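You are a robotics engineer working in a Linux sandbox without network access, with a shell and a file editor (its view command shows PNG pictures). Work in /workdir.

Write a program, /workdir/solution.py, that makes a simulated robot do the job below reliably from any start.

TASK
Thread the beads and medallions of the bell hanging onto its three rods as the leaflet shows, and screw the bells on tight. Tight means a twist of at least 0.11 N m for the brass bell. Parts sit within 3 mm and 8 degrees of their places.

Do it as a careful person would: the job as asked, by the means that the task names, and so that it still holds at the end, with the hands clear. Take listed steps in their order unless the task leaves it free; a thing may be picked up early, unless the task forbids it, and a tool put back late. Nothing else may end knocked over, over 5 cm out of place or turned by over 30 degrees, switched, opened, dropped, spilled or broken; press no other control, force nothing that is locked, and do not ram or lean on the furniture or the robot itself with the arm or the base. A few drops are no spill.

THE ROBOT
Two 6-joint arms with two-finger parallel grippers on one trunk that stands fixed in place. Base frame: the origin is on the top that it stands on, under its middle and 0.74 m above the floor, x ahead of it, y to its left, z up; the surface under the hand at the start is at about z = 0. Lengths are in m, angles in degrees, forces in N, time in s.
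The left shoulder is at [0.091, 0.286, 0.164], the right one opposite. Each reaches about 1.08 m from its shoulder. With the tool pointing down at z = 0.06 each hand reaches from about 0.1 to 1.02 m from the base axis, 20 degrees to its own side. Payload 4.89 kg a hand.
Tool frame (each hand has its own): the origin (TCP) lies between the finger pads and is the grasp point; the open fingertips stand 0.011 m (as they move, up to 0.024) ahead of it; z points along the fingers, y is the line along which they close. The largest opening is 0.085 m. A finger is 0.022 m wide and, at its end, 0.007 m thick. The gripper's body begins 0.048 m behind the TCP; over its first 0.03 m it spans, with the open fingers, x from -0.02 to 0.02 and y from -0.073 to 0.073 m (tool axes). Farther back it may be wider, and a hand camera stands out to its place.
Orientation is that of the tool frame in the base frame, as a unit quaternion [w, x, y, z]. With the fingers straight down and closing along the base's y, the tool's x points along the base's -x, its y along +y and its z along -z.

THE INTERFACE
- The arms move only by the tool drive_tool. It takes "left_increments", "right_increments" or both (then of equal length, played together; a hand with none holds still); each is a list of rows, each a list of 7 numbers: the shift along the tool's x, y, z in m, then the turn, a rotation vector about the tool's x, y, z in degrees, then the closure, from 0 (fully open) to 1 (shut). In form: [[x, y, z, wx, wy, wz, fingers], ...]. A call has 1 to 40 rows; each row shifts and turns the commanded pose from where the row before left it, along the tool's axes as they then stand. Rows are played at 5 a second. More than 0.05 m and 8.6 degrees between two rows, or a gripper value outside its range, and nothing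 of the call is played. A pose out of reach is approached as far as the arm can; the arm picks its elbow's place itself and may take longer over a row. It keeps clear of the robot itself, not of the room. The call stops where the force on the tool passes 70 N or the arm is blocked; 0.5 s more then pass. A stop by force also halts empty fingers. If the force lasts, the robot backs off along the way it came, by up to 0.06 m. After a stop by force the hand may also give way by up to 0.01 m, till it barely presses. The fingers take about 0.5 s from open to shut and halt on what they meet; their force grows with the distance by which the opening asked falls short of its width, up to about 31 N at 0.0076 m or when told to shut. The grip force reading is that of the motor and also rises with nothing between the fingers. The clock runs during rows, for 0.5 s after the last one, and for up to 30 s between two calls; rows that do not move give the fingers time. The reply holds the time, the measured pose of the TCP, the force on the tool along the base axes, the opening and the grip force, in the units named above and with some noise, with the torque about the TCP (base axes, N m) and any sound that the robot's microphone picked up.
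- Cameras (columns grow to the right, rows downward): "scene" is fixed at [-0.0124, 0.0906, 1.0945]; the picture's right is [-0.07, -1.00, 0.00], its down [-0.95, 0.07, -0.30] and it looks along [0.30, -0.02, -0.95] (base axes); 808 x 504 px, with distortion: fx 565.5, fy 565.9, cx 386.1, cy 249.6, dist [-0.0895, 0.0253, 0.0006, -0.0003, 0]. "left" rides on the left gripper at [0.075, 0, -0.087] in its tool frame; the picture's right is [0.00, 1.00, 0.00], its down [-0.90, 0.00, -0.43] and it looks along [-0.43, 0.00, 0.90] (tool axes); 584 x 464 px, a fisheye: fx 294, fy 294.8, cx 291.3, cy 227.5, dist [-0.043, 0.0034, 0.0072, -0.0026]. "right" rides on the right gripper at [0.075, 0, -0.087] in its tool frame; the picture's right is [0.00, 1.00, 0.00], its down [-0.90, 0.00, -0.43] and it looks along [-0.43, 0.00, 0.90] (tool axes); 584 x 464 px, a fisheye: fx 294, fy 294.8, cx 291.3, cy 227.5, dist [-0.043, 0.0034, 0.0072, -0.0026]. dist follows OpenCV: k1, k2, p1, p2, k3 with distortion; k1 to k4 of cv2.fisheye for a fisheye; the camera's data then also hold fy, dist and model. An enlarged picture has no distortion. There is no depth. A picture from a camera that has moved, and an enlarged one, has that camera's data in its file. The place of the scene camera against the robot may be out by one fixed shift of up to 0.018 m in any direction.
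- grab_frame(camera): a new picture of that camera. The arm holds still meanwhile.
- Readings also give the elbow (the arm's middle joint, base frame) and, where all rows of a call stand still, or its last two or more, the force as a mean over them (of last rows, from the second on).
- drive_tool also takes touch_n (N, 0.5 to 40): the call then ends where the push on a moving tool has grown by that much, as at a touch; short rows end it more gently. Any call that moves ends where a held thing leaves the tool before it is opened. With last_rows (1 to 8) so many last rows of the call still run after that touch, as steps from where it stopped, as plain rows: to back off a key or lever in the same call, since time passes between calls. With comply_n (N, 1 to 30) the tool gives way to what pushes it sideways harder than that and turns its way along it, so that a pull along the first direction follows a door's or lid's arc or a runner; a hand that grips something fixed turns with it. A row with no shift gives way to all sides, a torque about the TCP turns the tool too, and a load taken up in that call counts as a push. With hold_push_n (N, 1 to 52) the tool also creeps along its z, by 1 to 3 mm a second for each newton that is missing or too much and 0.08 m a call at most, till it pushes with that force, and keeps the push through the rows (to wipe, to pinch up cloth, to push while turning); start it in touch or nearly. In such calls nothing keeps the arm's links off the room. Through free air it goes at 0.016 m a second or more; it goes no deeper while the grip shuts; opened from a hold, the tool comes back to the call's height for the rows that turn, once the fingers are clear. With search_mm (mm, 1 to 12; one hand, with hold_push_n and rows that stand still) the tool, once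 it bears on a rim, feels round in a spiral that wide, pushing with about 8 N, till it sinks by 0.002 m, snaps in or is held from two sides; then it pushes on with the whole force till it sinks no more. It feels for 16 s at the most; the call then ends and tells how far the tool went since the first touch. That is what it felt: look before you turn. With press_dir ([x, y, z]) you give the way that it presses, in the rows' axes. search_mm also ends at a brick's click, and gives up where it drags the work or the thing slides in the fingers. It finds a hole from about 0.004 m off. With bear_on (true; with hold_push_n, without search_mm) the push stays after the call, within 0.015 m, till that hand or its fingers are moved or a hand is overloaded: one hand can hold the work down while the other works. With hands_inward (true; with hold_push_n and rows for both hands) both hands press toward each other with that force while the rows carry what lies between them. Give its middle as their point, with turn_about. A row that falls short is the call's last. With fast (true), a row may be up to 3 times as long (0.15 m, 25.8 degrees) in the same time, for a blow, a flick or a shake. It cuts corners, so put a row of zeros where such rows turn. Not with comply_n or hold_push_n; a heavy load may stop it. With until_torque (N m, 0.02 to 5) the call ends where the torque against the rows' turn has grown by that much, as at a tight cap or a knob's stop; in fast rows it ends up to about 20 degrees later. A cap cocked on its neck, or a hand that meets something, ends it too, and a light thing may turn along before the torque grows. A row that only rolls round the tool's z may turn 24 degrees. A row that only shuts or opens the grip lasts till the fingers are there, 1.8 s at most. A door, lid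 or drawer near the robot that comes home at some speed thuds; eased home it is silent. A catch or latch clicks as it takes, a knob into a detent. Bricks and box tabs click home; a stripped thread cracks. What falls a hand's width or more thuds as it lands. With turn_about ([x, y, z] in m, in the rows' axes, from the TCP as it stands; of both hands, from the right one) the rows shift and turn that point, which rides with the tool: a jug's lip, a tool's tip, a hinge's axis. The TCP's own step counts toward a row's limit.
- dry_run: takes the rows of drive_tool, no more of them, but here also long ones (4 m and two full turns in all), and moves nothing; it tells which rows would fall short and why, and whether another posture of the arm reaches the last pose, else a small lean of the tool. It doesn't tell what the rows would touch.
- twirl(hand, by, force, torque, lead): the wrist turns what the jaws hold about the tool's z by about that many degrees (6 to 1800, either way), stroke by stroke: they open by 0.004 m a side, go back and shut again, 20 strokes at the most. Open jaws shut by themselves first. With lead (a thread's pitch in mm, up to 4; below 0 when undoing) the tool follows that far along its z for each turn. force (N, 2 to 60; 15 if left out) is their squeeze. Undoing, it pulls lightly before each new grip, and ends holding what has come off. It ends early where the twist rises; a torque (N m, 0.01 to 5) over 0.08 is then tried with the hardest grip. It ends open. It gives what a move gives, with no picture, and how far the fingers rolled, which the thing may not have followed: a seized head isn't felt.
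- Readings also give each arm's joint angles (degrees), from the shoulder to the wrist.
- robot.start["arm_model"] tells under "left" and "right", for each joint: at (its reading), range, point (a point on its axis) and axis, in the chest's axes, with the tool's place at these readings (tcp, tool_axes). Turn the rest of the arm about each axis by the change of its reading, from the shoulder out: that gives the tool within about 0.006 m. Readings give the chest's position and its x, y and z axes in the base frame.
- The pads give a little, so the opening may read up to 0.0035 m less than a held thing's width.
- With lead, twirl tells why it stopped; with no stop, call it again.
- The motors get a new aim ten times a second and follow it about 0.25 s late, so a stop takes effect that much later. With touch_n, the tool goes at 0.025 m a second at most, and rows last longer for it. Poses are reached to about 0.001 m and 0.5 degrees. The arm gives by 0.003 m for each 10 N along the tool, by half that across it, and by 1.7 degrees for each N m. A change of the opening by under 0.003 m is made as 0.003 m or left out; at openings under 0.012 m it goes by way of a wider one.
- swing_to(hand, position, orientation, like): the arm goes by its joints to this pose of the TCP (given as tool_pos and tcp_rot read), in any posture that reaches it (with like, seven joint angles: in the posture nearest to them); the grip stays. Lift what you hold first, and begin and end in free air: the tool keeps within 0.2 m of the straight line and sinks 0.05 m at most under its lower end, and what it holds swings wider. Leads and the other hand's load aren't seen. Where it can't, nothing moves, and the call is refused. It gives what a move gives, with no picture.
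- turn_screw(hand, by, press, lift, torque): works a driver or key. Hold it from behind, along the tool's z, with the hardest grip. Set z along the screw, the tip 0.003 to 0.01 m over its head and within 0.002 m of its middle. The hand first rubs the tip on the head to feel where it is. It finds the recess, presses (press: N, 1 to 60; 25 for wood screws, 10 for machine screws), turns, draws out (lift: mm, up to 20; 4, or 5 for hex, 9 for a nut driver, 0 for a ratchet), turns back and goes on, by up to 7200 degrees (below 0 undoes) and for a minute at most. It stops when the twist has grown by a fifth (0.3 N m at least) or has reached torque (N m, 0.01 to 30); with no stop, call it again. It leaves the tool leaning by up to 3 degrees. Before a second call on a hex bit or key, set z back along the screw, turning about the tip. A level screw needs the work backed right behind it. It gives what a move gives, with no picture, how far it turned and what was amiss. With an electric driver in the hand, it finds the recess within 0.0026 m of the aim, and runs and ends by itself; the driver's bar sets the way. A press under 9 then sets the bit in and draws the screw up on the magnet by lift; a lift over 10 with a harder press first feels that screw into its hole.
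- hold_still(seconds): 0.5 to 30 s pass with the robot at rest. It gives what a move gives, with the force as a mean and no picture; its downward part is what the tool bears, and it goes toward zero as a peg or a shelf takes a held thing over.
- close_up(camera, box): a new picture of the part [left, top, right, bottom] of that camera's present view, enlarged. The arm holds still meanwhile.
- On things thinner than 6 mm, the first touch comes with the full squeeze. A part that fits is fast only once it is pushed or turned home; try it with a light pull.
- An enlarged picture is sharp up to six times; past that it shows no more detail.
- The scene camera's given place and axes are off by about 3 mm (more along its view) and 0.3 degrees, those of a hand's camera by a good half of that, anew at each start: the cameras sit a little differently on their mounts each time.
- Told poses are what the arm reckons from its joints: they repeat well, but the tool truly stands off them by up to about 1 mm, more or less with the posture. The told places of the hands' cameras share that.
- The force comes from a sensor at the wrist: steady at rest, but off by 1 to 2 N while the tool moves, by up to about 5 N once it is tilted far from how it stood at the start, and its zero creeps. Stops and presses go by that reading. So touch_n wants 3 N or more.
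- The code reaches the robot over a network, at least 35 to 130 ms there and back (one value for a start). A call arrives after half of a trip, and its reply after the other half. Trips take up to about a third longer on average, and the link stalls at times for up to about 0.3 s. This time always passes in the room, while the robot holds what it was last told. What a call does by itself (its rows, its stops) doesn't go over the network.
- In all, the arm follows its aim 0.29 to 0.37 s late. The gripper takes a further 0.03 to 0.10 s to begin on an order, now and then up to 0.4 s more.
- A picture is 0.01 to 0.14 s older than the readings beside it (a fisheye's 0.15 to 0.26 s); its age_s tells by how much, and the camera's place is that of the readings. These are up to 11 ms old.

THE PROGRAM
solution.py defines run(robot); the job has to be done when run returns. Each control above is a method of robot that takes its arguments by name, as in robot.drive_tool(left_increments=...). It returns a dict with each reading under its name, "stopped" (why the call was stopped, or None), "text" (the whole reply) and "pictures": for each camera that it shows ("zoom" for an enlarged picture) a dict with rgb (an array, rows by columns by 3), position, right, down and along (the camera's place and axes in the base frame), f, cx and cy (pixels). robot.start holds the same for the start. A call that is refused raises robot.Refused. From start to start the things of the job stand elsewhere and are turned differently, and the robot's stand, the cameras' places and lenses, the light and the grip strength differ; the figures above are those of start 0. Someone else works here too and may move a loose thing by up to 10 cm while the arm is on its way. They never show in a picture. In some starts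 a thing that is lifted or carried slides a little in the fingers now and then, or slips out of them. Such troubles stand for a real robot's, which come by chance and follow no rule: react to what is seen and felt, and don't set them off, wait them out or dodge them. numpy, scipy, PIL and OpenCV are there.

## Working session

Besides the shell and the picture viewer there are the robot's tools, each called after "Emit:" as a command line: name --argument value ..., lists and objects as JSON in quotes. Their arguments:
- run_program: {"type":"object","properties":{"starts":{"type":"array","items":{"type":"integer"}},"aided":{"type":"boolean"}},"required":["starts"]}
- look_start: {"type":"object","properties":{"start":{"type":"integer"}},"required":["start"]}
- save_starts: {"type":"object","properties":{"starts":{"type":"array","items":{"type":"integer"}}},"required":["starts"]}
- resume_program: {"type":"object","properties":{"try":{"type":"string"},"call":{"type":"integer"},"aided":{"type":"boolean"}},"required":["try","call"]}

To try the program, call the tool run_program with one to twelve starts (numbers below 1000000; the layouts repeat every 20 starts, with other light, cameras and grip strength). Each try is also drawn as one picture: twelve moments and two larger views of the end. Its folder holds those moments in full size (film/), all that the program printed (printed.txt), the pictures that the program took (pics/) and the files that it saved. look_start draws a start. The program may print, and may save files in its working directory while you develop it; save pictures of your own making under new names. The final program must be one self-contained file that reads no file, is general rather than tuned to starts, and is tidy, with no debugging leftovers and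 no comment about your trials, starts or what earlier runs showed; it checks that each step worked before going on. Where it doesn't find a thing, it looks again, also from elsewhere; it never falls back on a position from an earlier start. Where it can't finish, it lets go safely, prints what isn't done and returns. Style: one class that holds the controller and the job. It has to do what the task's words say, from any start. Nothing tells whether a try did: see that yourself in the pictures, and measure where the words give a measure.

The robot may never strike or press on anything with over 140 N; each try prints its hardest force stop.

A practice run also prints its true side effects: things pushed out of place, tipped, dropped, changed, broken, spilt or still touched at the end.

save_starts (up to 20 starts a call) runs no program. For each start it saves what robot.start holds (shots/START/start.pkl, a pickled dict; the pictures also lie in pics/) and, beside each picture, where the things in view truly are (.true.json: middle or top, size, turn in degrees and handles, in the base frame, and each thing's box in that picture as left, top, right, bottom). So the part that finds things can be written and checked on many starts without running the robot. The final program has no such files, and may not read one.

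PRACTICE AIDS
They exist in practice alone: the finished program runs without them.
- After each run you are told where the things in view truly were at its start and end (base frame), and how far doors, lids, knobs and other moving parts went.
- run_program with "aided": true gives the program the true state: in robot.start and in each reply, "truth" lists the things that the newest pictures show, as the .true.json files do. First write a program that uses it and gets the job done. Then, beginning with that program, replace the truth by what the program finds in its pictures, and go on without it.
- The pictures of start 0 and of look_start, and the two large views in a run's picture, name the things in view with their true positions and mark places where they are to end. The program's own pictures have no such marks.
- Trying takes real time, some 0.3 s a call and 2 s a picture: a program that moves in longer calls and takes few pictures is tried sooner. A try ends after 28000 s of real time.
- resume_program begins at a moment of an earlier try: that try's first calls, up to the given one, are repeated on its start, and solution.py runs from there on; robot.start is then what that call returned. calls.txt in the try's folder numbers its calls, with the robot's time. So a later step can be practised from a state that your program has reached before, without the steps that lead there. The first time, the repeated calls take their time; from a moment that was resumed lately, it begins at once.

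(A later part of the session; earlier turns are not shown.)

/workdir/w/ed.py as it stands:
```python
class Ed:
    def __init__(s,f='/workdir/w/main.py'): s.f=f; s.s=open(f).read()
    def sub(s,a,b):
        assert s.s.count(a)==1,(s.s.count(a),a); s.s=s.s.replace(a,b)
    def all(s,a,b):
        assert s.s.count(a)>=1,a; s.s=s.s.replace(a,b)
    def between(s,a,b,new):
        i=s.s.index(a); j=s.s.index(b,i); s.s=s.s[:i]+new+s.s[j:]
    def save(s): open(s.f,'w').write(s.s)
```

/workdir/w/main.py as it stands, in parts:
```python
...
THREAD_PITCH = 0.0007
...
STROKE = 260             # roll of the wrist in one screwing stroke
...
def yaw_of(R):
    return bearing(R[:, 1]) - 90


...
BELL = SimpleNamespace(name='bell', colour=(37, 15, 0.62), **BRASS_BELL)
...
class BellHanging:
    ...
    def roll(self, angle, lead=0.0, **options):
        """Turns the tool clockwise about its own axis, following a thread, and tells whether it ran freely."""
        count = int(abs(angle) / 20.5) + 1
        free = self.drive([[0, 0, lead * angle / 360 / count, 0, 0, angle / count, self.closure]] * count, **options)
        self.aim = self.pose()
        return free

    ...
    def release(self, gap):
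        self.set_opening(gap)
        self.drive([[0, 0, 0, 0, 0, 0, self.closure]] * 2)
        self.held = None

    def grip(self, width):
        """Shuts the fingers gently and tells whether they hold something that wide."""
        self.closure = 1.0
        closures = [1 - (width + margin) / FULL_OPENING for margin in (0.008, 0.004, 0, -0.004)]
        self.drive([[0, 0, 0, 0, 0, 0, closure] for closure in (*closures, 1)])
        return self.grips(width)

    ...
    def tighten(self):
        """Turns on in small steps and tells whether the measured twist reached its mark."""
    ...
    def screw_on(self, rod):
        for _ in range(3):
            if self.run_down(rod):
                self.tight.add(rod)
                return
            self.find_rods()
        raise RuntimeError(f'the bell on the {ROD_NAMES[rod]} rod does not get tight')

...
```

View /workdir/w/a.png

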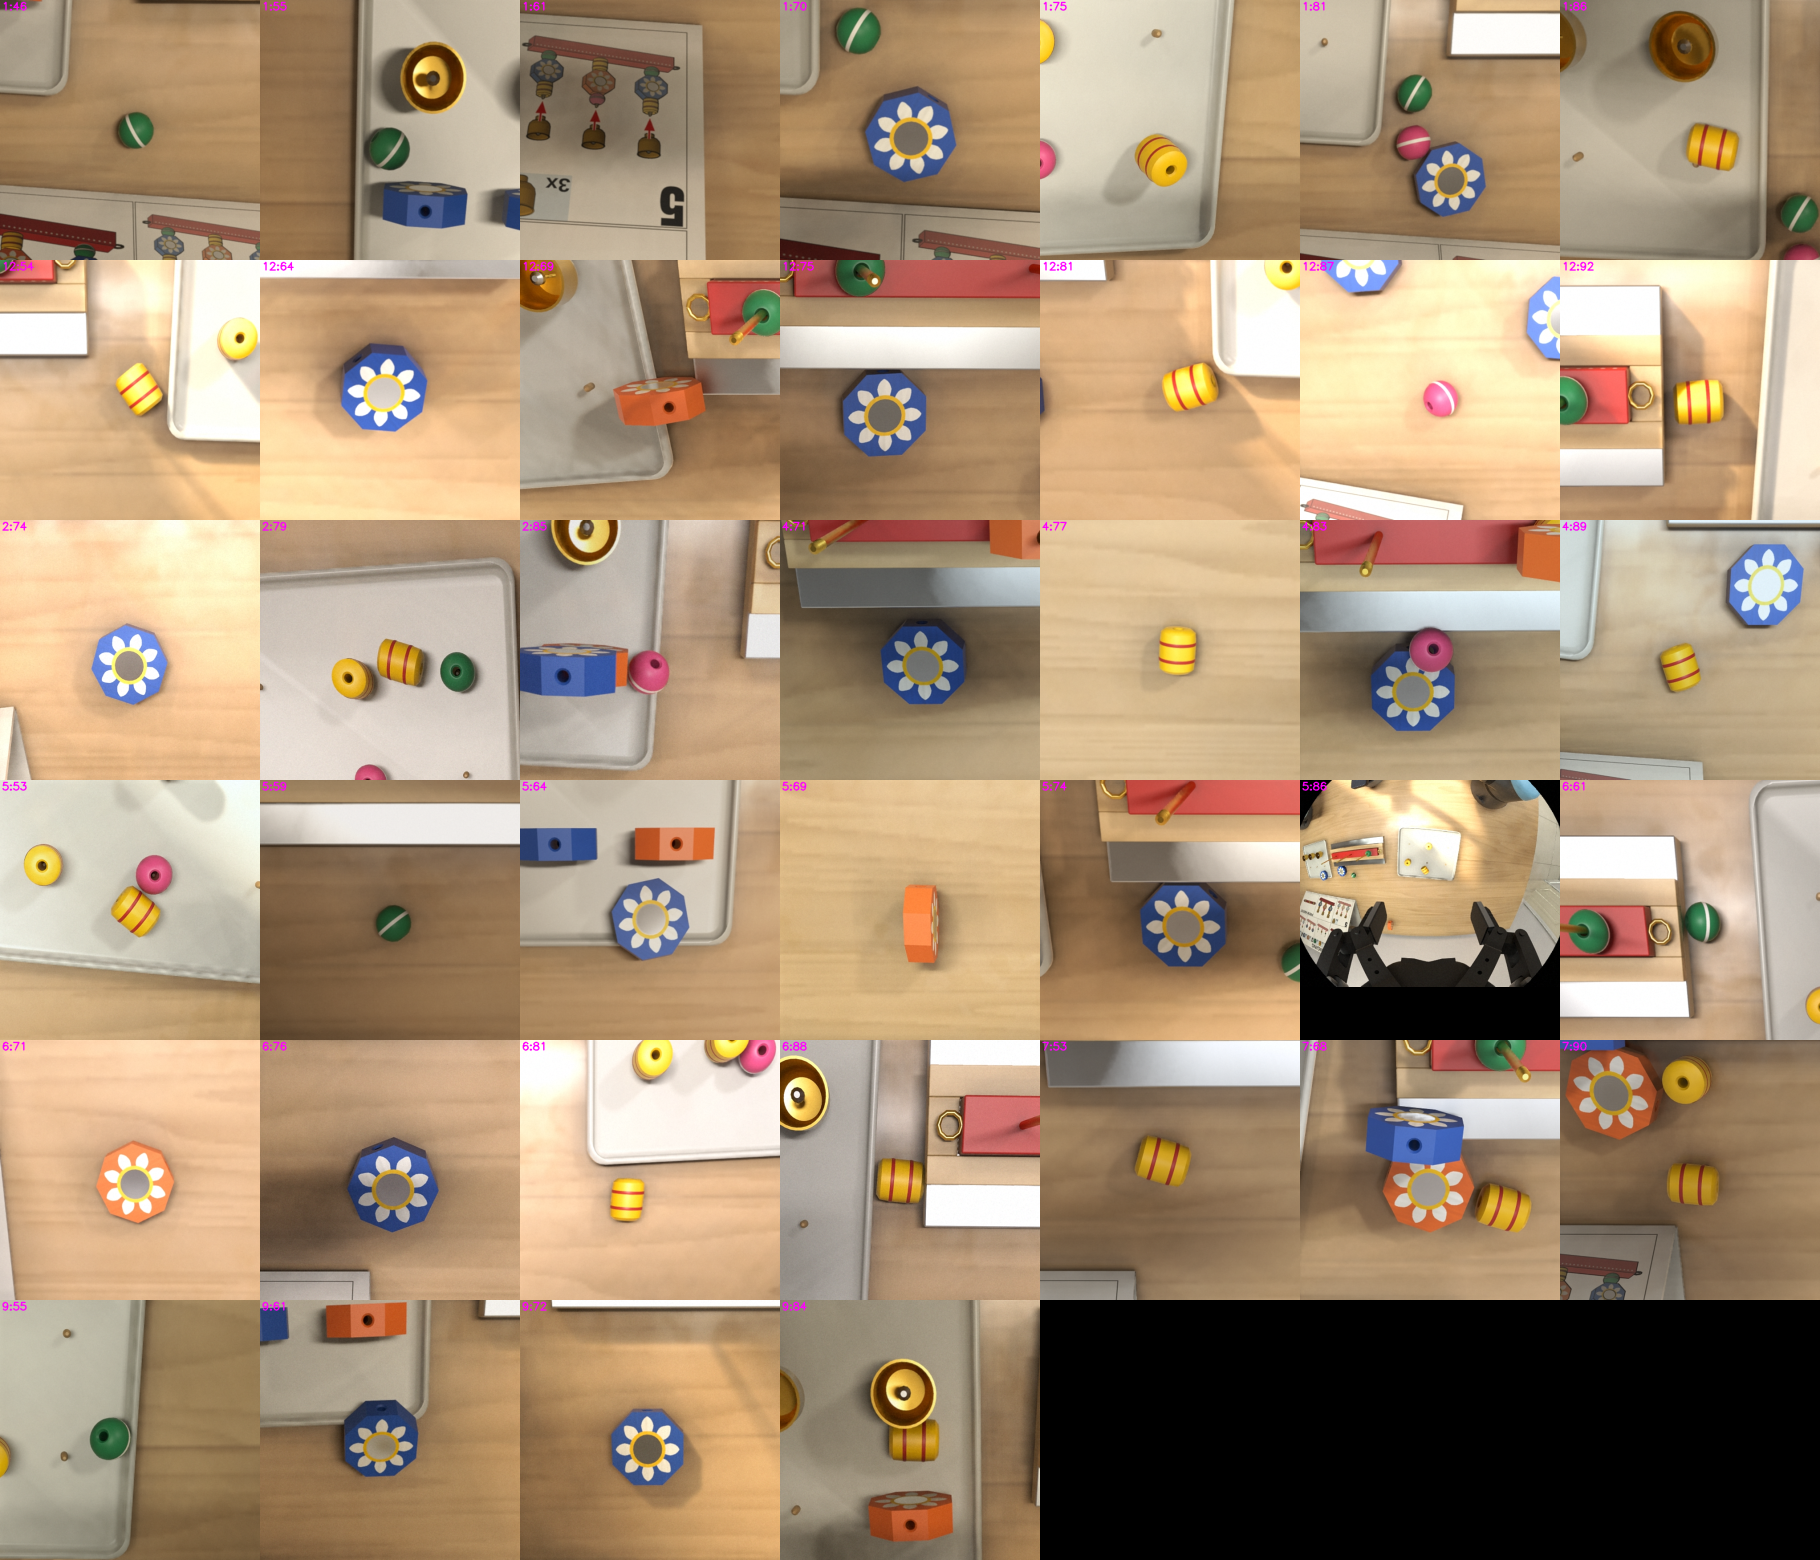

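```bash
cd /workdir; cp w/main.py w/main_v1.py; python3 - <<'E'
import sys; sys.path.insert(0,'w')
from ed import Ed
e=Ed()
e.between("        for _ in range(12):\n            if not self.grip(BELL.width):","    def screw_on(self, rod):",'''        for _ in range(10):
            gripped = self.grip(BELL.width)
            free = gripped and self.roll(STROKE, THREAD_PITCH, until_torque=0.07)
            self.release(BELL.width + 0.012)
            self.roll(30 - (start - yaw_of(self.aim[1]) + 30) % 360)
            if not free:
                return gripped and self.tighten()
        return False

''')
e.save()
E
cat w/main.py w/dev.py > solution.py; python3 -c "import ast;ast.parse(open('solution.py').read())"
```

```text
(no output)
```

Emit:
run_program --starts '[20,21,22,23,24,25,26,27,28,29,30,31]' --aided true

```text
start 20: the program ran to its end; ended at 742 s after 577 calls; force stops 0; side effects: none; picture: runs/016_start20/film.png
truly, at the start (base frame, m): green round bead middle [0.285, 0.27, 0.015], turned -90.0 degrees; blue mirror medallion middle [0.341, -0.34, 0.027], turned -95.0 degrees; yellow barrel bead middle [0.347, 0.27, 0.018], turned -90.0 degrees; yellow barrel bead middle [0.285, 0.204, 0.018], turned -90.0 degrees; orange mirror medallion middle [0.346, -0.274, 0.027], turned -95.0 degrees; pink round bead middle [0.347, 0.204, 0.015], turned -90.0 degrees; green round bead middle [0.285, 0.138, 0.015], turned -90.0 degrees; blue mirror medallion middle [0.335, -0.405, 0.027], turned -95.0 degrees; yellow barrel bead middle [0.347, 0.138, 0.018], turned -90.0 degrees; brass bell middle [0.284, -0.269, 0.024], turned -95.0 degrees; brass bell middle [0.279, -0.335, 0.024], turned -95.0 degrees; brass bell middle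 [0.273, -0.4, 0.024], turned -95.0 degrees; bell hanging leaflet middle [0.55, -0.34, 0.133], turned -91.0 degrees; hanger bar middle [0.295, -0.08, 0.076], turned -90.0 degrees; bead bar holder middle [0.295, -0.08, 0.014], turned -90.0 degrees; bead tray middle [0.316, 0.204, 0.007], turned -90.0 degrees
truly, at the end (base frame, m): green round bead middle [0.295, -0.16, 0.049], turned -63.0 degrees; blue mirror medallion middle [0.296, 0.0, 0.081], turned -91.0 degrees; yellow barrel bead middle [0.295, -0.16, 0.116], turned -89.0 degrees; yellow barrel bead middle [0.295, 0.0, 0.116], turned -108.0 degrees; orange mirror medallion middle [0.296, -0.08, 0.087], turned -90.0 degrees; pink round bead middle [0.295, -0.08, 0.119], turned -91.0 degrees; green round bead middle [0.295, -0.001, 0.049], turned -90.0 degrees; blue mirror medallion middle [0.295, -0.16, 0.081], turned -90.0 degrees; yellow barrel bead middle [0.295, -0.081, 0.052], turned -88.0 degrees; brass bell middle [0.295, 0.0, 0.147], turned -128.0 degrees; brass bell middle [0.295, -0.08, 0.147], turned -134.0 degrees; brass bell middle [0.295, -0.16, 0.147], turned -135.0 degrees

start 21: the program ran to its end; ended at 710 s after 541 calls; force stops 0; side effects: none; picture: runs/016_start21/film.png
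truly, at the start (base frame, m): green round bead middle [0.268, 0.158, 0.015], turned -87.0 degrees; blue mirror medallion middle [0.334, -0.449, 0.027], turned -93.0 degrees; yellow barrel bead middle [0.33, 0.162, 0.018], turned -87.0 degrees; yellow barrel bead middle [0.271, 0.092, 0.018], turned -87.0 degrees; orange mirror medallion middle [0.337, -0.383, 0.027], turned -93.0 degrees; pink round bead middle [0.333, 0.096, 0.015], turned -87.0 degrees; green round bead middle [0.275, 0.027, 0.015], turned -87.0 degrees; blue mirror medallion middle [0.33, -0.515, 0.027], turned -93.0 degrees; yellow barrel bead middle [0.337, 0.03, 0.018], turned -87.0 degrees; brass bell middle [0.275, -0.38, 0.024], turned -93.0 degrees; brass bell middle [0.272, -0.446, 0.024], turned -93.0 degrees; brass bell middle [0.268, -0.512, 0.024], turned -93.0 degrees; bead tray middle [0.302, 0.094, 0.007], turned -87.0 degrees
truly, at the end (base frame, m): green round bead middle [0.295, -0.259, 0.049], turned -82.0 degrees; blue mirror medallion middle [0.296, -0.1, 0.081], turned -91.0 degrees; yellow barrel bead middle [0.295, -0.259, 0.116], turned -82.0 degrees; yellow barrel bead middle [0.296, -0.1, 0.116], turned -88.0 degrees; orange mirror medallion middle [0.296, -0.179, 0.087], turned -90.0 degrees; pink round bead middle [0.296, -0.179, 0.119], turned -88.0 degrees; green round bead middle [0.295, -0.099, 0.049], turned -82.0 degrees; blue mirror medallion middle [0.295, -0.259, 0.081], turned -89.0 degrees; yellow barrel bead middle [0.295, -0.18, 0.052], turned -83.0 degrees; brass bell middle [0.295, -0.1, 0.147], turned -140.0 degrees; brass bell middle [0.295, -0.18, 0.147], turned -119.0 degrees; brass bell middle [0.295, -0.26, 0.147], turned -108.0 degrees

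start 22: the program ran to its end; ended at 725 s after 539 calls; force stops 0; side effects: none; picture: runs/016_start22/film.png
truly, at the start (base frame, m): green round bead middle [0.235, 0.249, 0.015], turned -87.0 degrees; blue mirror medallion middle [0.294, -0.356, 0.027], turned -93.0 degrees; yellow barrel bead middle [0.296, 0.252, 0.018], turned -87.0 degrees; yellow barrel bead middle [0.238, 0.183, 0.018], turned -87.0 degrees; orange mirror medallion middle [0.297, -0.29, 0.027], turned -93.0 degrees; pink round bead middle [0.3, 0.186, 0.015], turned -87.0 degrees; green round bead middle [0.241, 0.117, 0.015], turned -87.0 degrees; blue mirror medallion middle [0.291, -0.422, 0.027], turned -93.0 degrees; yellow barrel bead middle [0.303, 0.12, 0.018], turned -87.0 degrees; brass bell middle [0.235, -0.287, 0.024], turned -93.0 degrees; brass bell middle [0.232, -0.353, 0.024], turned -93.0 degrees; bell hanging leaflet middle [0.535, -0.346, 0.133], turned -83.0 degrees; bead tray middle [0.269, 0.184, 0.007], turned -87.0 degrees
truly, at the end (base frame, m): green round bead middle [0.244, -0.159, 0.049], turned -35.0 degrees; blue mirror medallion middle [0.246, 0.0, 0.081], turned -90.0 degrees; yellow barrel bead middle [0.246, -0.159, 0.116], turned -152.0 degrees; yellow barrel bead middle [0.246, 0.001, 0.116], turned -88.0 degrees; orange mirror medallion middle [0.245, -0.079, 0.087], turned -90.0 degrees; pink round bead middle [0.245, -0.079, 0.119], turned -88.0 degrees; green round bead middle [0.246, 0.001, 0.049], turned -84.0 degrees; blue mirror medallion middle [0.246, -0.159, 0.081], turned -89.0 degrees; yellow barrel bead middle [0.246, -0.079, 0.052], turned -85.0 degrees; brass bell middle [0.245, 0.0, 0.147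], turned -154.0 degrees; brass bell middle [0.245, -0.08, 0.147], turned -149.0 degrees; brass bell middle [0.245, -0.16, 0.147], turned -118.0 degrees

start 23: the program ran to its end; ended at 748 s after 538 calls; force stops 0; side effects: none; picture: runs/016_start23/film.png
truly, at the start (base frame, m): green round bead middle [0.234, 0.199, 0.015], turned -86.0 degrees; blue mirror medallion middle [0.291, -0.4, 0.027], turned -90.0 degrees; yellow barrel bead middle [0.295, 0.203, 0.018], turned -86.0 degrees; yellow barrel bead middle [0.238, 0.133, 0.018], turned -86.0 degrees; orange mirror medallion middle [0.291, -0.334, 0.027], turned -90.0 degrees; pink round bead middle [0.3, 0.137, 0.015], turned -86.0 degrees; green round bead middle [0.242, 0.067, 0.015], turned -86.0 degrees; blue mirror medallion middle [0.291, -0.466, 0.027], turned -90.0 degrees; yellow barrel bead middle [0.304, 0.071, 0.018], turned -86.0 degrees; brass bell middle [0.229, -0.334, 0.024], turned -90.0 degrees; brass bell middle [0.229, -0.4, 0.024], turned -90.0 degrees; brass bell middle [0.229, -0.466, 0.024], turned -90.0 degrees; bell hanging leaflet middle [0.515, -0.445, 0.133], turned -93.0 degrees; bead tray middle [0.269, 0.135, 0.007], turned -86.0 degrees
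truly, at the end (base frame, m): green round bead middle [0.245, -0.21, 0.049], turned -82.0 degrees; blue mirror medallion middle [0.245, -0.05, 0.081], turned -91.0 degrees; yellow barrel bead middle [0.245, -0.21, 0.116], turned -87.0 degrees; yellow barrel bead middle [0.246, -0.05, 0.116], turned -87.0 degrees; orange mirror medallion middle [0.246, -0.13, 0.087], turned -90.0 degrees; pink round bead middle [0.246, -0.13, 0.119], turned -87.0 degrees; green round bead middle [0.246, -0.05, 0.049], turned -67.0 degrees; blue mirror medallion middle [0.246, -0.21, 0.081], turned -91.0 degrees; yellow barrel bead middle [0.246, -0.13, 0.052], turned -83.0 degrees; brass bell middle [0.245, -0.05, 0.147], turned -140.0 degrees; brass bell middle [0.245, -0.13, 0.147], turned -126.0 degrees; brass bell middle [0.245, -0.21, 0.147], turned -97.0 degrees

start 24: the program ran to its end; ended at 741 s after 540 calls; force stops 0; side effects: none; picture: runs/016_start24/film.png
truly, at the start (base frame, m): green round bead middle [0.281, 0.224, 0.015], turned -92.0 degrees; blue mirror medallion middle [0.35, -0.401, 0.027], turned -97.0 degrees; yellow barrel bead middle [0.343, 0.222, 0.018], turned -92.0 degrees; yellow barrel bead middle [0.279, 0.158, 0.018], turned -92.0 degrees; orange mirror medallion middle [0.358, -0.335, 0.027], turned -97.0 degrees; pink round bead middle [0.341, 0.156, 0.015], turned -92.0 degrees; green round bead middle [0.277, 0.092, 0.015], turned -92.0 degrees; blue mirror medallion middle [0.342, -0.466, 0.027], turned -97.0 degrees; yellow barrel bead middle [0.339, 0.09, 0.018], turned -92.0 degrees; brass bell middle [0.297, -0.328, 0.024], turned -97.0 degrees; brass bell middle [0.289, -0.393, 0.024], turned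 -97.0 degrees; brass bell middle [0.281, -0.459, 0.024], turned -97.0 degrees; bell hanging leaflet middle [0.569, -0.444, 0.133], turned -94.0 degrees; hanger bar middle [0.295, -0.13, 0.076], turned -90.0 degrees; bead tray middle [0.31, 0.157, 0.007], turned -92.0 degrees; bell tray middle [0.319, -0.397, 0.007], turned -97.0 degrees
truly, at the end (base frame, m): green round bead middle [0.295, -0.209, 0.049], turned -95.0 degrees; blue mirror medallion middle [0.295, -0.049, 0.081], turned -91.0 degrees; yellow barrel bead middle [0.295, -0.209, 0.116], turned -94.0 degrees; yellow barrel bead middle [0.295, -0.049, 0.116], turned -110.0 degrees; orange mirror medallion middle [0.295, -0.129, 0.087], turned -90.0 degrees; pink round bead middle [0.295, -0.129, 0.119], turned -113.0 degrees; green round bead middle [0.296, -0.049, 0.049], turned -94.0 degrees; blue mirror medallion middle [0.295, -0.209, 0.081], turned -90.0 degrees; yellow barrel bead middle [0.295, -0.129, 0.052], turned -111.0 degrees; brass bell middle [0.295, -0.05, 0.147], turned -127.0 degrees; brass bell middle [0.295, -0.13, 0.147], turned -138.0 degrees; brass bell middle [0.295, -0.21, 0.147], turned -116.0 degrees

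start 25: the program ran to its end; ended at 734 s after 542 calls; force stops 0; side effects: none; picture: runs/016_start25/film.png
truly, at the start (base frame, m): green round bead middle [0.291, 0.267, 0.015], turned -95.0 degrees; blue mirror medallion middle [0.341, -0.35, 0.027], turned -90.0 degrees; yellow barrel bead middle [0.353, 0.261, 0.018], turned -95.0 degrees; yellow barrel bead middle [0.285, 0.201, 0.018], turned -95.0 degrees; orange mirror medallion middle [0.341, -0.284, 0.027], turned -90.0 degrees; pink round bead middle [0.347, 0.196, 0.015], turned -95.0 degrees; green round bead middle [0.279, 0.135, 0.015], turned -95.0 degrees; blue mirror medallion middle [0.341, -0.416, 0.027], turned -90.0 degrees; yellow barrel bead middle [0.341, 0.13, 0.018], turned -95.0 degrees; brass bell middle [0.279, -0.284, 0.024], turned -90.0 degrees; brass bell middle [0.279, -0.35, 0.024], turned -90.0 degrees; brass bell middle [0.279, -0.416, 0.024], turned -90.0 degrees; bell hanging leaflet middle [0.598, -0.356, 0.133], turned -94.0 degrees; hanger bar middle [0.295, -0.08, 0.076], turned -90.0 degrees; bead bar holder middle [0.295, -0.08, 0.014], turned -90.0 degrees; bead tray middle [0.316, 0.198, 0.007], turned -95.0 degrees
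truly, at the end (base frame, m): green round bead middle [0.295, -0.16, 0.049], turned -101.0 degrees; blue mirror medallion middle [0.296, 0.0, 0.081], turned -91.0 degrees; yellow barrel bead middle [0.295, -0.16, 0.116], turned -96.0 degrees; yellow barrel bead middle [0.296, 0.0, 0.116], turned -96.0 degrees; orange mirror medallion middle [0.295, -0.08, 0.087], turned -90.0 degrees; pink round bead middle [0.295, -0.08, 0.119], turned -97.0 degrees; green round bead middle [0.296, 0.0, 0.049], turned -103.0 degrees; blue mirror medallion middle [0.295, -0.16, 0.081], turned -90.0 degrees; yellow barrel bead middle [0.295, -0.08, 0.052], turned -101.0 degrees; brass bell middle [0.295, 0.0, 0.147], turned -124.0 degrees; brass bell middle [0.295, -0.08, 0.147], turned -154.0 degrees; brass bell middle [0.295, -0.16, 0.147], turned -121.0 degrees

start 26: the program ran to its end; ended at 756 s after 554 calls; force stops 0; side effects: none; picture: runs/016_start26/film.png
truly, at the start (base frame, m): green round bead middle [0.219, 0.312, 0.015], turned -87.0 degrees; blue mirror medallion middle [0.289, -0.291, 0.027], turned -93.0 degrees; yellow barrel bead middle [0.281, 0.315, 0.018], turned -87.0 degrees; yellow barrel bead middle [0.222, 0.246, 0.018], turned -87.0 degrees; orange mirror medallion middle [0.293, -0.226, 0.027], turned -93.0 degrees; pink round bead middle [0.284, 0.249, 0.015], turned -87.0 degrees; green round bead middle [0.225, 0.18, 0.015], turned -87.0 degrees; blue mirror medallion middle [0.286, -0.357, 0.027], turned -93.0 degrees; yellow barrel bead middle [0.287, 0.183, 0.018], turned -87.0 degrees; brass bell middle [0.231, -0.222, 0.024], turned -93.0 degrees; brass bell middle [0.228, -0.288, 0.024], turned -93.0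 degrees; brass bell middle [0.224, -0.354, 0.024], turned -93.0 degrees; hanger bar middle [0.245, -0.03, 0.076], turned -90.0 degrees; bead bar holder middle [0.245, -0.03, 0.014], turned -90.0 degrees; bead tray middle [0.253, 0.248, 0.007], turned -87.0 degrees; bell hanging leaflet middle [0.532, -0.325, 0.133], turned -90.0 degrees
truly, at the end (base frame, m): green round bead middle [0.245, -0.11, 0.049], turned -53.0 degrees; blue mirror medallion middle [0.246, 0.05, 0.081], turned -90.0 degrees; yellow barrel bead middle [0.244, -0.11, 0.116], turned -63.0 degrees; yellow barrel bead middle [0.245, 0.05, 0.116], turned -40.0 degrees; orange mirror medallion middle [0.245, -0.03, 0.087], turned -90.0 degrees; pink round bead middle [0.245, -0.03, 0.119], turned -72.0 degrees; green round bead middle [0.245, 0.049, 0.049], turned -86.0 degrees; blue mirror medallion middle [0.245, -0.11, 0.081], turned -91.0 degrees; yellow barrel bead middle [0.245, -0.031, 0.052], turned -96.0 degrees; brass bell middle [0.245, 0.05, 0.147], turned -121.0 degrees; brass bell middle [0.245, -0.03, 0.147], turned -167.0 degrees; brass bell middle [0.245, -0.11, 0.147], turned -143.0 degrees

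start 27: the program ran to its end; ended at 753 s after 536 calls; force stops 0; side effects: none; picture: runs/016_start27/film.png
truly, at the start (base frame, m): green round bead middle [0.272, 0.207, 0.015], turned -85.0 degrees; blue mirror medallion middle [0.341, -0.411, 0.027], turned -102.0 degrees; yellow barrel bead middle [0.334, 0.213, 0.018], turned -85.0 degrees; yellow barrel bead middle [0.278, 0.142, 0.018], turned -85.0 degrees; orange mirror medallion middle [0.354, -0.347, 0.027], turned -102.0 degrees; pink round bead middle [0.34, 0.147, 0.015], turned -85.0 degrees; green round bead middle [0.284, 0.076, 0.015], turned -85.0 degrees; blue mirror medallion middle [0.327, -0.476, 0.027], turned -102.0 degrees; yellow barrel bead middle [0.346, 0.082, 0.018], turned -85.0 degrees; brass bell middle [0.293, -0.334, 0.024], turned -102.0 degrees; brass bell middle [0.28, -0.399, 0.024], turned -102.0 degrees; brass bell middle [0.267, -0.464, 0.024], turned -102.0 degrees; bell hanging leaflet middle [0.542, -0.429, 0.133], turned -90.0 degrees; bead tray middle [0.309, 0.145, 0.007], turned -85.0 degrees; hanger bar middle [0.295, -0.13, 0.076], turned -90.0 degrees; bead bar holder middle [0.295, -0.13, 0.014], turned -90.0 degrees
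truly, at the end (base frame, m): green round bead middle [0.295, -0.21, 0.049], turned -87.0 degrees; blue mirror medallion middle [0.296, -0.05, 0.081], turned -91.0 degrees; yellow barrel bead middle [0.295, -0.211, 0.116], turned -84.0 degrees; yellow barrel bead middle [0.296, -0.05, 0.116], turned -85.0 degrees; orange mirror medallion middle [0.296, -0.13, 0.087], turned -90.0 degrees; pink round bead middle [0.295, -0.13, 0.119], turned -86.0 degrees; green round bead middle [0.296, -0.05, 0.049], turned -74.0 degrees; blue mirror medallion middle [0.295, -0.211, 0.081], turned -90.0 degrees; yellow barrel bead middle [0.296, -0.13, 0.052], turned -79.0 degrees; brass bell middle [0.295, -0.05, 0.147], turned -130.0 degrees; brass bell middle [0.295, -0.13, 0.147], turned -141.0 degrees; brass bell middle [0.295, -0.21, 0.147], turned -114.0 degrees

start 28: the program ran to its end; ended at 426 s after 378 calls; force stops 0; side effects: none; picture: runs/016_start28/film.png
truly, at the start (base frame, m): green round bead middle [0.276, 0.239, 0.015], turned -83.0 degrees; blue mirror medallion middle [0.35, -0.336, 0.027], turned -90.0 degrees; yellow barrel bead middle [0.338, 0.247, 0.018], turned -83.0 degrees; yellow barrel bead middle [0.284, 0.174, 0.018], turned -83.0 degrees; orange mirror medallion middle [0.35, -0.27, 0.027], turned -90.0 degrees; pink round bead middle [0.345, 0.181, 0.015], turned -83.0 degrees; green round bead middle [0.292, 0.108, 0.015], turned -83.0 degrees; blue mirror medallion middle [0.35, -0.402, 0.027], turned -90.0 degrees; yellow barrel bead middle [0.353, 0.116, 0.018], turned -83.0 degrees; brass bell middle [0.288, -0.27, 0.024], turned -90.0 degrees; brass bell middle [0.288, -0.336, 0.024], turned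 -90.0 degrees; brass bell middle [0.288, -0.402, 0.024], turned -90.0 degrees; bell hanging leaflet middle [0.582, -0.303, 0.133], turned -91.0 degrees; hanger bar middle [0.295, -0.08, 0.076], turned -90.0 degrees; bead bar holder middle [0.295, -0.08, 0.014], turned -90.0 degrees; bell tray middle [0.319, -0.336, 0.007], turned -90.0 degrees
truly, at the end (base frame, m): green round bead middle [0.295, -0.159, 0.049], turned -61.0 degrees; blue mirror medallion middle [0.296, 0.001, 0.081], turned -90.0 degrees; yellow barrel bead middle [0.295, -0.159, 0.116], turned -79.0 degrees; yellow barrel bead middle [0.296, 0.0, 0.116], turned -77.0 degrees; orange mirror medallion middle [0.295, -0.079, 0.087], turned -90.0 degrees; pink round bead middle [0.296, -0.08, 0.119], turned -83.0 degrees; green round bead middle [0.296, 0.0, 0.049], turned -69.0 degrees; blue mirror medallion middle [0.296, -0.16, 0.081], turned -52.0 degrees; yellow barrel bead middle [0.295, -0.079, 0.052], turned -66.0 degrees; brass bell middle [0.288, -0.27, 0.024], turned -90.0 degrees; brass bell middle [0.288, -0.336, 0.024], turned -90.0 degrees; brass bell middle [0.288, -0.402, 0.024], turned -90.0 degrees
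Stopped: the medallion on the right rod is not seen.
Not done: the bell is not on the left rod.
Not done: no bell is tight on the left rod.
Not done: the bell is not on the middle rod.
Not done: no bell is tight on the middle rod.
Not done: the bell is not on the right rod.
Not done: no bell is tight on the right rod.

start 29: the program ran to its end; ended at 860 s after 693 calls; force stops 0; side effects: none; picture: runs/016_start29/film.png
truly, at the start (base frame, m): green round bead middle [0.277, 0.245, 0.015], turned -91.0 degrees; blue mirror medallion middle [0.348, -0.341, 0.027], turned -88.0 degrees; yellow barrel bead middle [0.339, 0.244, 0.018], turned -91.0 degrees; yellow barrel bead middle [0.276, 0.179, 0.018], turned -91.0 degrees; orange mirror medallion middle [0.346, -0.275, 0.027], turned -88.0 degrees; pink round bead middle [0.338, 0.178, 0.015], turned -91.0 degrees; green round bead middle [0.275, 0.113, 0.015], turned -91.0 degrees; blue mirror medallion middle [0.35, -0.407, 0.027], turned -88.0 degrees; yellow barrel bead middle [0.337, 0.112, 0.018], turned -91.0 degrees; brass bell middle [0.284, -0.277, 0.024], turned -88.0 degrees; brass bell middle [0.286, -0.343, 0.024], turned -88.0 degrees; brass bell middle [0.289, -0.409, 0.024], turned -88.0 degrees; bell hanging leaflet middle [0.595, -0.36, 0.133], turned -97.0 degrees; hanger bar middle [0.295, -0.08, 0.076], turned -90.0 degrees; bead bar holder middle [0.295, -0.08, 0.014], turned -90.0 degrees; bead tray middle [0.307, 0.178, 0.007], turned -91.0 degrees
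truly, at the end (base frame, m): green round bead middle [0.295, -0.161, 0.049], turned -93.0 degrees; blue mirror medallion middle [0.295, 0.0, 0.081], turned -91.0 degrees; yellow barrel bead middle [0.295, -0.16, 0.116], turned -116.0 degrees; yellow barrel bead middle [0.295, -0.001, 0.116], turned -117.0 degrees; orange mirror medallion middle [0.296, -0.08, 0.087], turned -90.0 degrees; pink round bead middle [0.296, -0.08, 0.119], turned -91.0 degrees; green round bead middle [0.296, 0.0, 0.049], turned -94.0 degrees; blue mirror medallion middle [0.295, -0.16, 0.081], turned -91.0 degrees; yellow barrel bead middle [0.296, -0.081, 0.052], turned -119.0 degrees; brass bell middle [0.295, 0.0, 0.147], turned -116.0 degrees; brass bell middle [0.295, -0.08, 0.147], turned -119.0 degrees; brass bell middle [0.295, -0.16, 0.147], turned -121.0 degrees

start 30: the program ran to its end; ended at 706 s after 540 calls; force stops 0; side effects: none; picture: runs/016_start30/film.png
truly, at the start (base frame, m): green round bead middle [0.267, 0.315, 0.015], turned -86.0 degrees; blue mirror medallion middle [0.335, -0.311, 0.027], turned -98.0 degrees; yellow barrel bead middle [0.328, 0.319, 0.018], turned -86.0 degrees; yellow barrel bead middle [0.271, 0.249, 0.018], turned -86.0 degrees; orange mirror medallion middle [0.344, -0.246, 0.027], turned -98.0 degrees; pink round bead middle [0.333, 0.253, 0.015], turned -86.0 degrees; green round bead middle [0.275, 0.183, 0.015], turned -86.0 degrees; blue mirror medallion middle [0.327, -0.376, 0.027], turned -98.0 degrees; yellow barrel bead middle [0.337, 0.187, 0.018], turned -86.0 degrees; brass bell middle [0.283, -0.237, 0.024], turned -98.0 degrees; brass bell middle [0.274, -0.303, 0.024], turned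 -98.0 degrees; brass bell middle [0.265, -0.368, 0.024], turned -98.0 degrees; bell hanging leaflet middle [0.566, -0.272, 0.133], turned -84.0 degrees; hanger bar middle [0.295, -0.03, 0.076], turned -90.0 degrees; bead bar holder middle [0.295, -0.03, 0.014], turned -90.0 degrees; bead tray middle [0.302, 0.251, 0.007], turned -86.0 degrees
truly, at the end (base frame, m): green round bead middle [0.295, -0.111, 0.049], turned -72.0 degrees; blue mirror medallion middle [0.296, 0.05, 0.081], turned -91.0 degrees; yellow barrel bead middle [0.295, -0.11, 0.116], turned -82.0 degrees; yellow barrel bead middle [0.296, 0.05, 0.116], turned -87.0 degrees; orange mirror medallion middle [0.295, -0.031, 0.087], turned -91.0 degrees; pink round bead middle [0.295, -0.031, 0.119], turned -89.0 degrees; green round bead middle [0.296, 0.05, 0.049], turned -81.0 degrees; blue mirror medallion middle [0.295, -0.111, 0.081], turned -90.0 degrees; yellow barrel bead middle [0.295, -0.031, 0.052], turned -81.0 degrees; brass bell middle [0.295, 0.05, 0.147], turned -123.0 degrees; brass bell middle [0.295, -0.03, 0.147], turned -134.0 degrees; brass bell middle [0.295, -0.11, 0.147], turned -139.0 degrees

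start 31: the program ran to its end; ended at 743 s after 541 calls; force stops 0; side effects: none; picture: runs/016_start31/film.png
truly, at the start (base frame, m): green round bead middle [0.273, 0.266, 0.015], turned -89.0 degrees; blue mirror medallion middle [0.35, -0.344, 0.027], turned -84.0 degrees; yellow barrel bead middle [0.335, 0.268, 0.018], turned -89.0 degrees; yellow barrel bead middle [0.274, 0.2, 0.018], turned -89.0 degrees; orange mirror medallion middle [0.343, -0.278, 0.027], turned -84.0 degrees; pink round bead middle [0.336, 0.202, 0.015], turned -89.0 degrees; green round bead middle [0.276, 0.134, 0.015], turned -89.0 degrees; blue mirror medallion middle [0.357, -0.41, 0.027], turned -84.0 degrees; yellow barrel bead middle [0.338, 0.136, 0.018], turned -89.0 degrees; brass bell middle [0.282, -0.285, 0.024], turned -84.0 degrees; brass bell middle [0.289, -0.351, 0.024], turned -84.0 degrees; brass bell middle [0.296, -0.416, 0.024], turned -84.0 degrees; bell hanging leaflet middle [0.578, -0.396, 0.133], turned -102.0 degrees; bell tray middle [0.32, -0.347, 0.007], turned -84.0 degrees; bead tray middle [0.305, 0.201, 0.007], turned -89.0 degrees
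truly, at the end (base frame, m): green round bead middle [0.295, -0.161, 0.049], turned -72.0 degrees; blue mirror medallion middle [0.296, 0.0, 0.081], turned -91.0 degrees; yellow barrel bead middle [0.295, -0.16, 0.116], turned -89.0 degrees; yellow barrel bead middle [0.296, 0.0, 0.116], turned -84.0 degrees; orange mirror medallion middle [0.295, -0.08, 0.087], turned -91.0 degrees; pink round bead middle [0.295, -0.08, 0.119], turned -90.0 degrees; green round bead middle [0.295, 0.0, 0.049], turned -97.0 degrees; blue mirror medallion middle [0.295, -0.16, 0.081], turned -90.0 degrees; yellow barrel bead middle [0.295, -0.08, 0.052], turned -88.0 degrees; brass bell middle [0.295, 0.0, 0.147], turned -118.0 degrees; brass bell middle [0.295, -0.08, 0.147], turned -116.0 degrees; brass bell middle [0.295, -0.16, 0.147], turned -109.0 degrees
```

```bash
cd /workdir; tail -22 runs/016_start28/events.txt | cut -c1-220; echo; grep -h "tighten\|HEARD" runs/016_start*/events.txt | cut -c1-120 | awk '{print $2,$3,$4,$5}' | sort | uniq -c; for s in 20 26 29; do echo == $s; grep -n "False\|None\|HEARD" runs/016_start$s/events.txt | cut -c1-200; done; grep -h medallion_skew runs/016_start*/events.txt | awk '{printf "%.0f ", $NF}'
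```

```text
 319.2 look_closely  -> <pink bead [0.3433 0.1846 0.015 ] z[0. 0. 1.] yaw0.0 s0.73 c0.91> 
 326.5 pick  -> True 
 331.3 measure_held  -> True [-0.0492  0.9923 17.4617] bore [-0.0228 -0.0005 -0.9997]
 331.3 hover  -> True 
 336.5 lower_onto  -> True tip [ 0.2947 -0.0784  0.135 ] F [1.2, -0.1, 2.9] foot 0.1083
 341.4 on_rod  -> <pink bead [ 0.2946 -0.0788  0.119 ] z[0. 0. 1.] yaw-269.9 s0.82 c0.78> 
 341.4 add [pink bead,1] -> None 
 343.8 on_rod  -> <orange medallion [ 0.2946 -0.0779  0.087 ] z[0. 0. 1.] yaw-269.2 s0.57 c0.53> 
 343.8 medallion_skew  -> 0.717 
 343.8 find [yellow bead,[ 0.2946 -0.1597  0.135 ]] -> <yellow bead [0.3366 0.2474 0.018 ] z[0. 0. 1.] yaw0.0 s0.78 c0.80> 
 349.5 look_closely  -> <yellow bead [0.3357 0.2503 0.018 ] z[0. 0. 1.] yaw0.0 s0.79 c0.85> 
 357.1 pick  -> True 
 362.9 measure_held  -> True [-0.5236  1.2319 15.5346] bore [ 0.0008  0.0027 -1.    ]
 362.9 hover  -> True 
 368.3 lower_onto  -> True tip [ 0.2947 -0.1582  0.135 ] F [1.1, -0.5, 2.4] foot 0.1025
 373.2 on_rod  -> <yellow bead [ 0.2946 -0.1577  0.1156] z[0. 0. 1.] yaw-269.8 s0.79 c0.60> 
 373.2 add [yellow bead,2] -> None 
 375.6 on_rod  -> None 
 391.9 measure_rods  -> True left mount [ 0.6861 -0.2546  0.1868 -0.0128 -0.0794 -0.0245] tips [[ 0.2943  0.0014  0.135 ] [ 0.2948 -0.0786  0.135 ] [ 0.2951 -0.1586  0.135 ]]
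 400.6 on_rod  -> None 
 416.9 measure_rods  -> True left mount [ 0.9405 -0.1565  0.0778 -0.0342  0.0035  0.0124] tips [[ 0.2943  0.0014  0.135 ] [ 0.2947 -0.0785  0.135 ] [ 0.2952 -0.1586  0.135 ]]
 426.4 end

      2 tighten -> False 
     33 tighten -> True 
== 20
2:  34.6 survey [[ 0.33   -0.3504  0.3   ],[green bead,pink bead,yellow bead,blue medallion,orange medallion,bell]] -> None [<bell [ 0.2735 -0.4007  0.023 ] z[0. 0. 1.] yaw0.0 s0.87 c0.89>,<bell [ 0.2
4:  72.7 survey [[0.33   0.1893 0.3   ],[green bead,pink bead,yellow bead,blue medallion,orange medallion,bell]] -> None [<bell [ 0.2735 -0.4007  0.023 ] z[0. 0. 1.] yaw0.0 s0.87 c0.89>,<bell [ 0.2789
12: 101.8 add [green bead,0] -> None 
20: 130.2 add [yellow bead,1] -> None 
26: 153.8 lower_onto  -> False tip [ 0.2942 -0.1607  0.135 ] F [-0.3, 0.4, 0.1] foot 0.1552
29: 163.4 lower_onto  -> False tip [ 0.2941 -0.161   0.135 ] F [0.1, 0.2, -0.3] foot 0.1554
32: 173.5 lower_onto  -> False tip [ 0.294 -0.161  0.135] F [0.0, -0.2, -0.1] foot 0.1544
37: 187.8 add [green bead,2] -> None 
45: 226.7 add [blue medallion,0] -> None 
55: 260.2 add [orange medallion,1] -> None 
65: 295.4 add [blue medallion,2] -> None 
75: 329.6 add [yellow bead,0] -> None 
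85: 358.7 add [pink bead,1] -> None 
95: 389.3 add [yellow bead,2] -> None 
105: 428.5 add [bell,0] -> None 
115: 541.0 add [bell,1] -> None 
125: 651.6 add [bell,2] -> None 
== 26
3:  73.7 survey [[ 0.33   -0.2998  0.3   ],[green bead,pink bead,yellow bead,blue medallion,orange medallion,bell]] -> None [<bell [ 0.2235 -0.3533  0.023 ] z[0. 0. 1.] yaw0.0 s0.87 c0.82>,<blue medal
4:  91.8 survey [[0.33   0.2402 0.3   ],[green bead,pink bead,yellow bead,blue medallion,orange medallion,bell]] -> None [<bell [ 0.2235 -0.3533  0.023 ] z[0. 0. 1.] yaw0.0 s0.87 c0.82>,<blue medallio
12: 122.9 add [green bead,0] -> None 
20: 151.8 add [yellow bead,1] -> None 
28: 183.1 add [green bead,2] -> None 
36: 221.6 add [blue medallion,0] -> None 
46: 255.5 add [orange medallion,1] -> None 
56: 290.2 add [blue medallion,2] -> None 
66: 326.0 add [yellow bead,0] -> None 
76: 356.0 add [pink bead,1] -> None 
86: 387.8 add [yellow bead,2] -> None 
96: 429.0 add [bell,0] -> None 
106: 540.3 add [bell,1] -> None 
116: 661.5 add [bell,2] -> None 
== 29
2:  35.0 survey [[ 0.33   -0.3502  0.3   ],[green bead,pink bead,yellow bead,blue medallion,orange medallion,bell]] -> None [<bell [ 0.2853 -0.3432  0.023 ] z[0. 0. 1.] yaw0.0 s0.85 c0.57>,<bell [ 0.2
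4:  71.4 survey [[0.33   0.1895 0.3   ],[green bead,pink bead,yellow bead,blue medallion,orange medallion,bell]] -> None [<bell [ 0.2853 -0.3432  0.023 ] z[0. 0. 1.] yaw0.0 s0.85 c0.57>,<bell [ 0.2876
12: 101.3 add [green bead,0] -> None 
16: 118.0 measure_held  -> False [ 0.1676  0.     14.6978] bore [-0.002 -0.006 -1.   ]
17: 118.0 hover  -> False 
18: 120.7 measure_held  -> False [ 0.1676  0.     14.6978] bore [-0.002 -0.006 -1.   ]
19: 120.7 hover  -> False 
20: 125.7 measure_held  -> False [ 0.1676  0.     14.6978] bore [-0.002 -0.006 -1.   ]
21: 125.7 hover  -> False 
22: 128.3 measure_held  -> False [ 0.1676  0.     14.6978] bore [-0.002 -0.006 -1.   ]
23: 128.3 hover  -> False 
28: 146.3 add [yellow bead,1] -> None 
36: 176.5 add [green bead,2] -> None 
44: 214.9 add [blue medallion,0] -> None 
54: 248.5 add [orange medallion,1] -> None 
64: 282.8 add [blue medallion,2] -> None 
70: 307.0 measure_held  -> False [-0.2486  0.     15.0998] bore [ 0.002  0.002 -1.   ]
71: 307.0 hover  -> False 
72: 309.7 measure_held  -> False [-0.2486  0.     15.0998] bore [ 0.002  0.002 -1.   ]
73: 309.7 hover  -> False 
74: 314.8 measure_held  -> False [-0.2486  0.     15.0998] bore [ 0.002  0.002 -1.   ]
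75: 314.8 hover  -> False 
76: 317.4 measure_held  -> False [-0.2486  0.     15.0998] bore [ 0.002  0.002 -1.   ]
77: 317.4 hover  -> False 
82: 333.9 add [yellow bead,0] -> None 
92: 362.6 add [pink bead,1] -> None 
98: 383.4 measure_held  -> False [-0.401  -0.     15.0973] bore [ 0.004  0.002 -1.   ]
99: 383.4 hover  -> False 
100: 386.0 measure_held  -> False [-0.401  -0.     15.0973] bore [ 0.004  0.002 -1.   ]
101: 386.0 hover  -> False 
102: 391.1 measure_held  -> False [-0.401  -0.     15.0973] bore [ 0.004  0.002 -1.   ]
103: 391.1 hover  -> False 
104: 393.8 measure_held  -> False [-0.401  -0.     15.0973] bore [ 0.004  0.002 -1.   ]
105: 393.8 hover  -> False 
110: 410.0 add [yellow bead,2] -> None 
120: 450.1 add [bell,0] -> None 
121: 524.9 tighten  -> False 
122: 524.9 run_down  -> False 
133: 610.6 add [bell,1] -> None 
143: 727.1 add [bell,2] -> None 
144: 793.1 tighten  -> False 
145: 793.1 run_down  -> False 
0 -0 -0 -1 -0 -0 -1 1 0 0 0 -0 0 -0 -0 -2 -0 0 -0 -0 -0 1 -0 2 -0 -1 1 -0 -0 -0 0 0 -0 -1 -0 -1 -0 -0 0 -0 0 0 -0 -0 0 -0 -1 0 0 0 0 -1 -1 -0 -0 -0 0 0 0 -0 0 0 -0 -1 1 0 1 1 0 -0 0 1 0 -0 -0 1 1 -0 1 0 -0 1 -1 -1 -0 -0 -0 0 0 -0 0 0 -1 -1 0 -0 0 -0 -0 0 -0 -1 -1 -0 
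```

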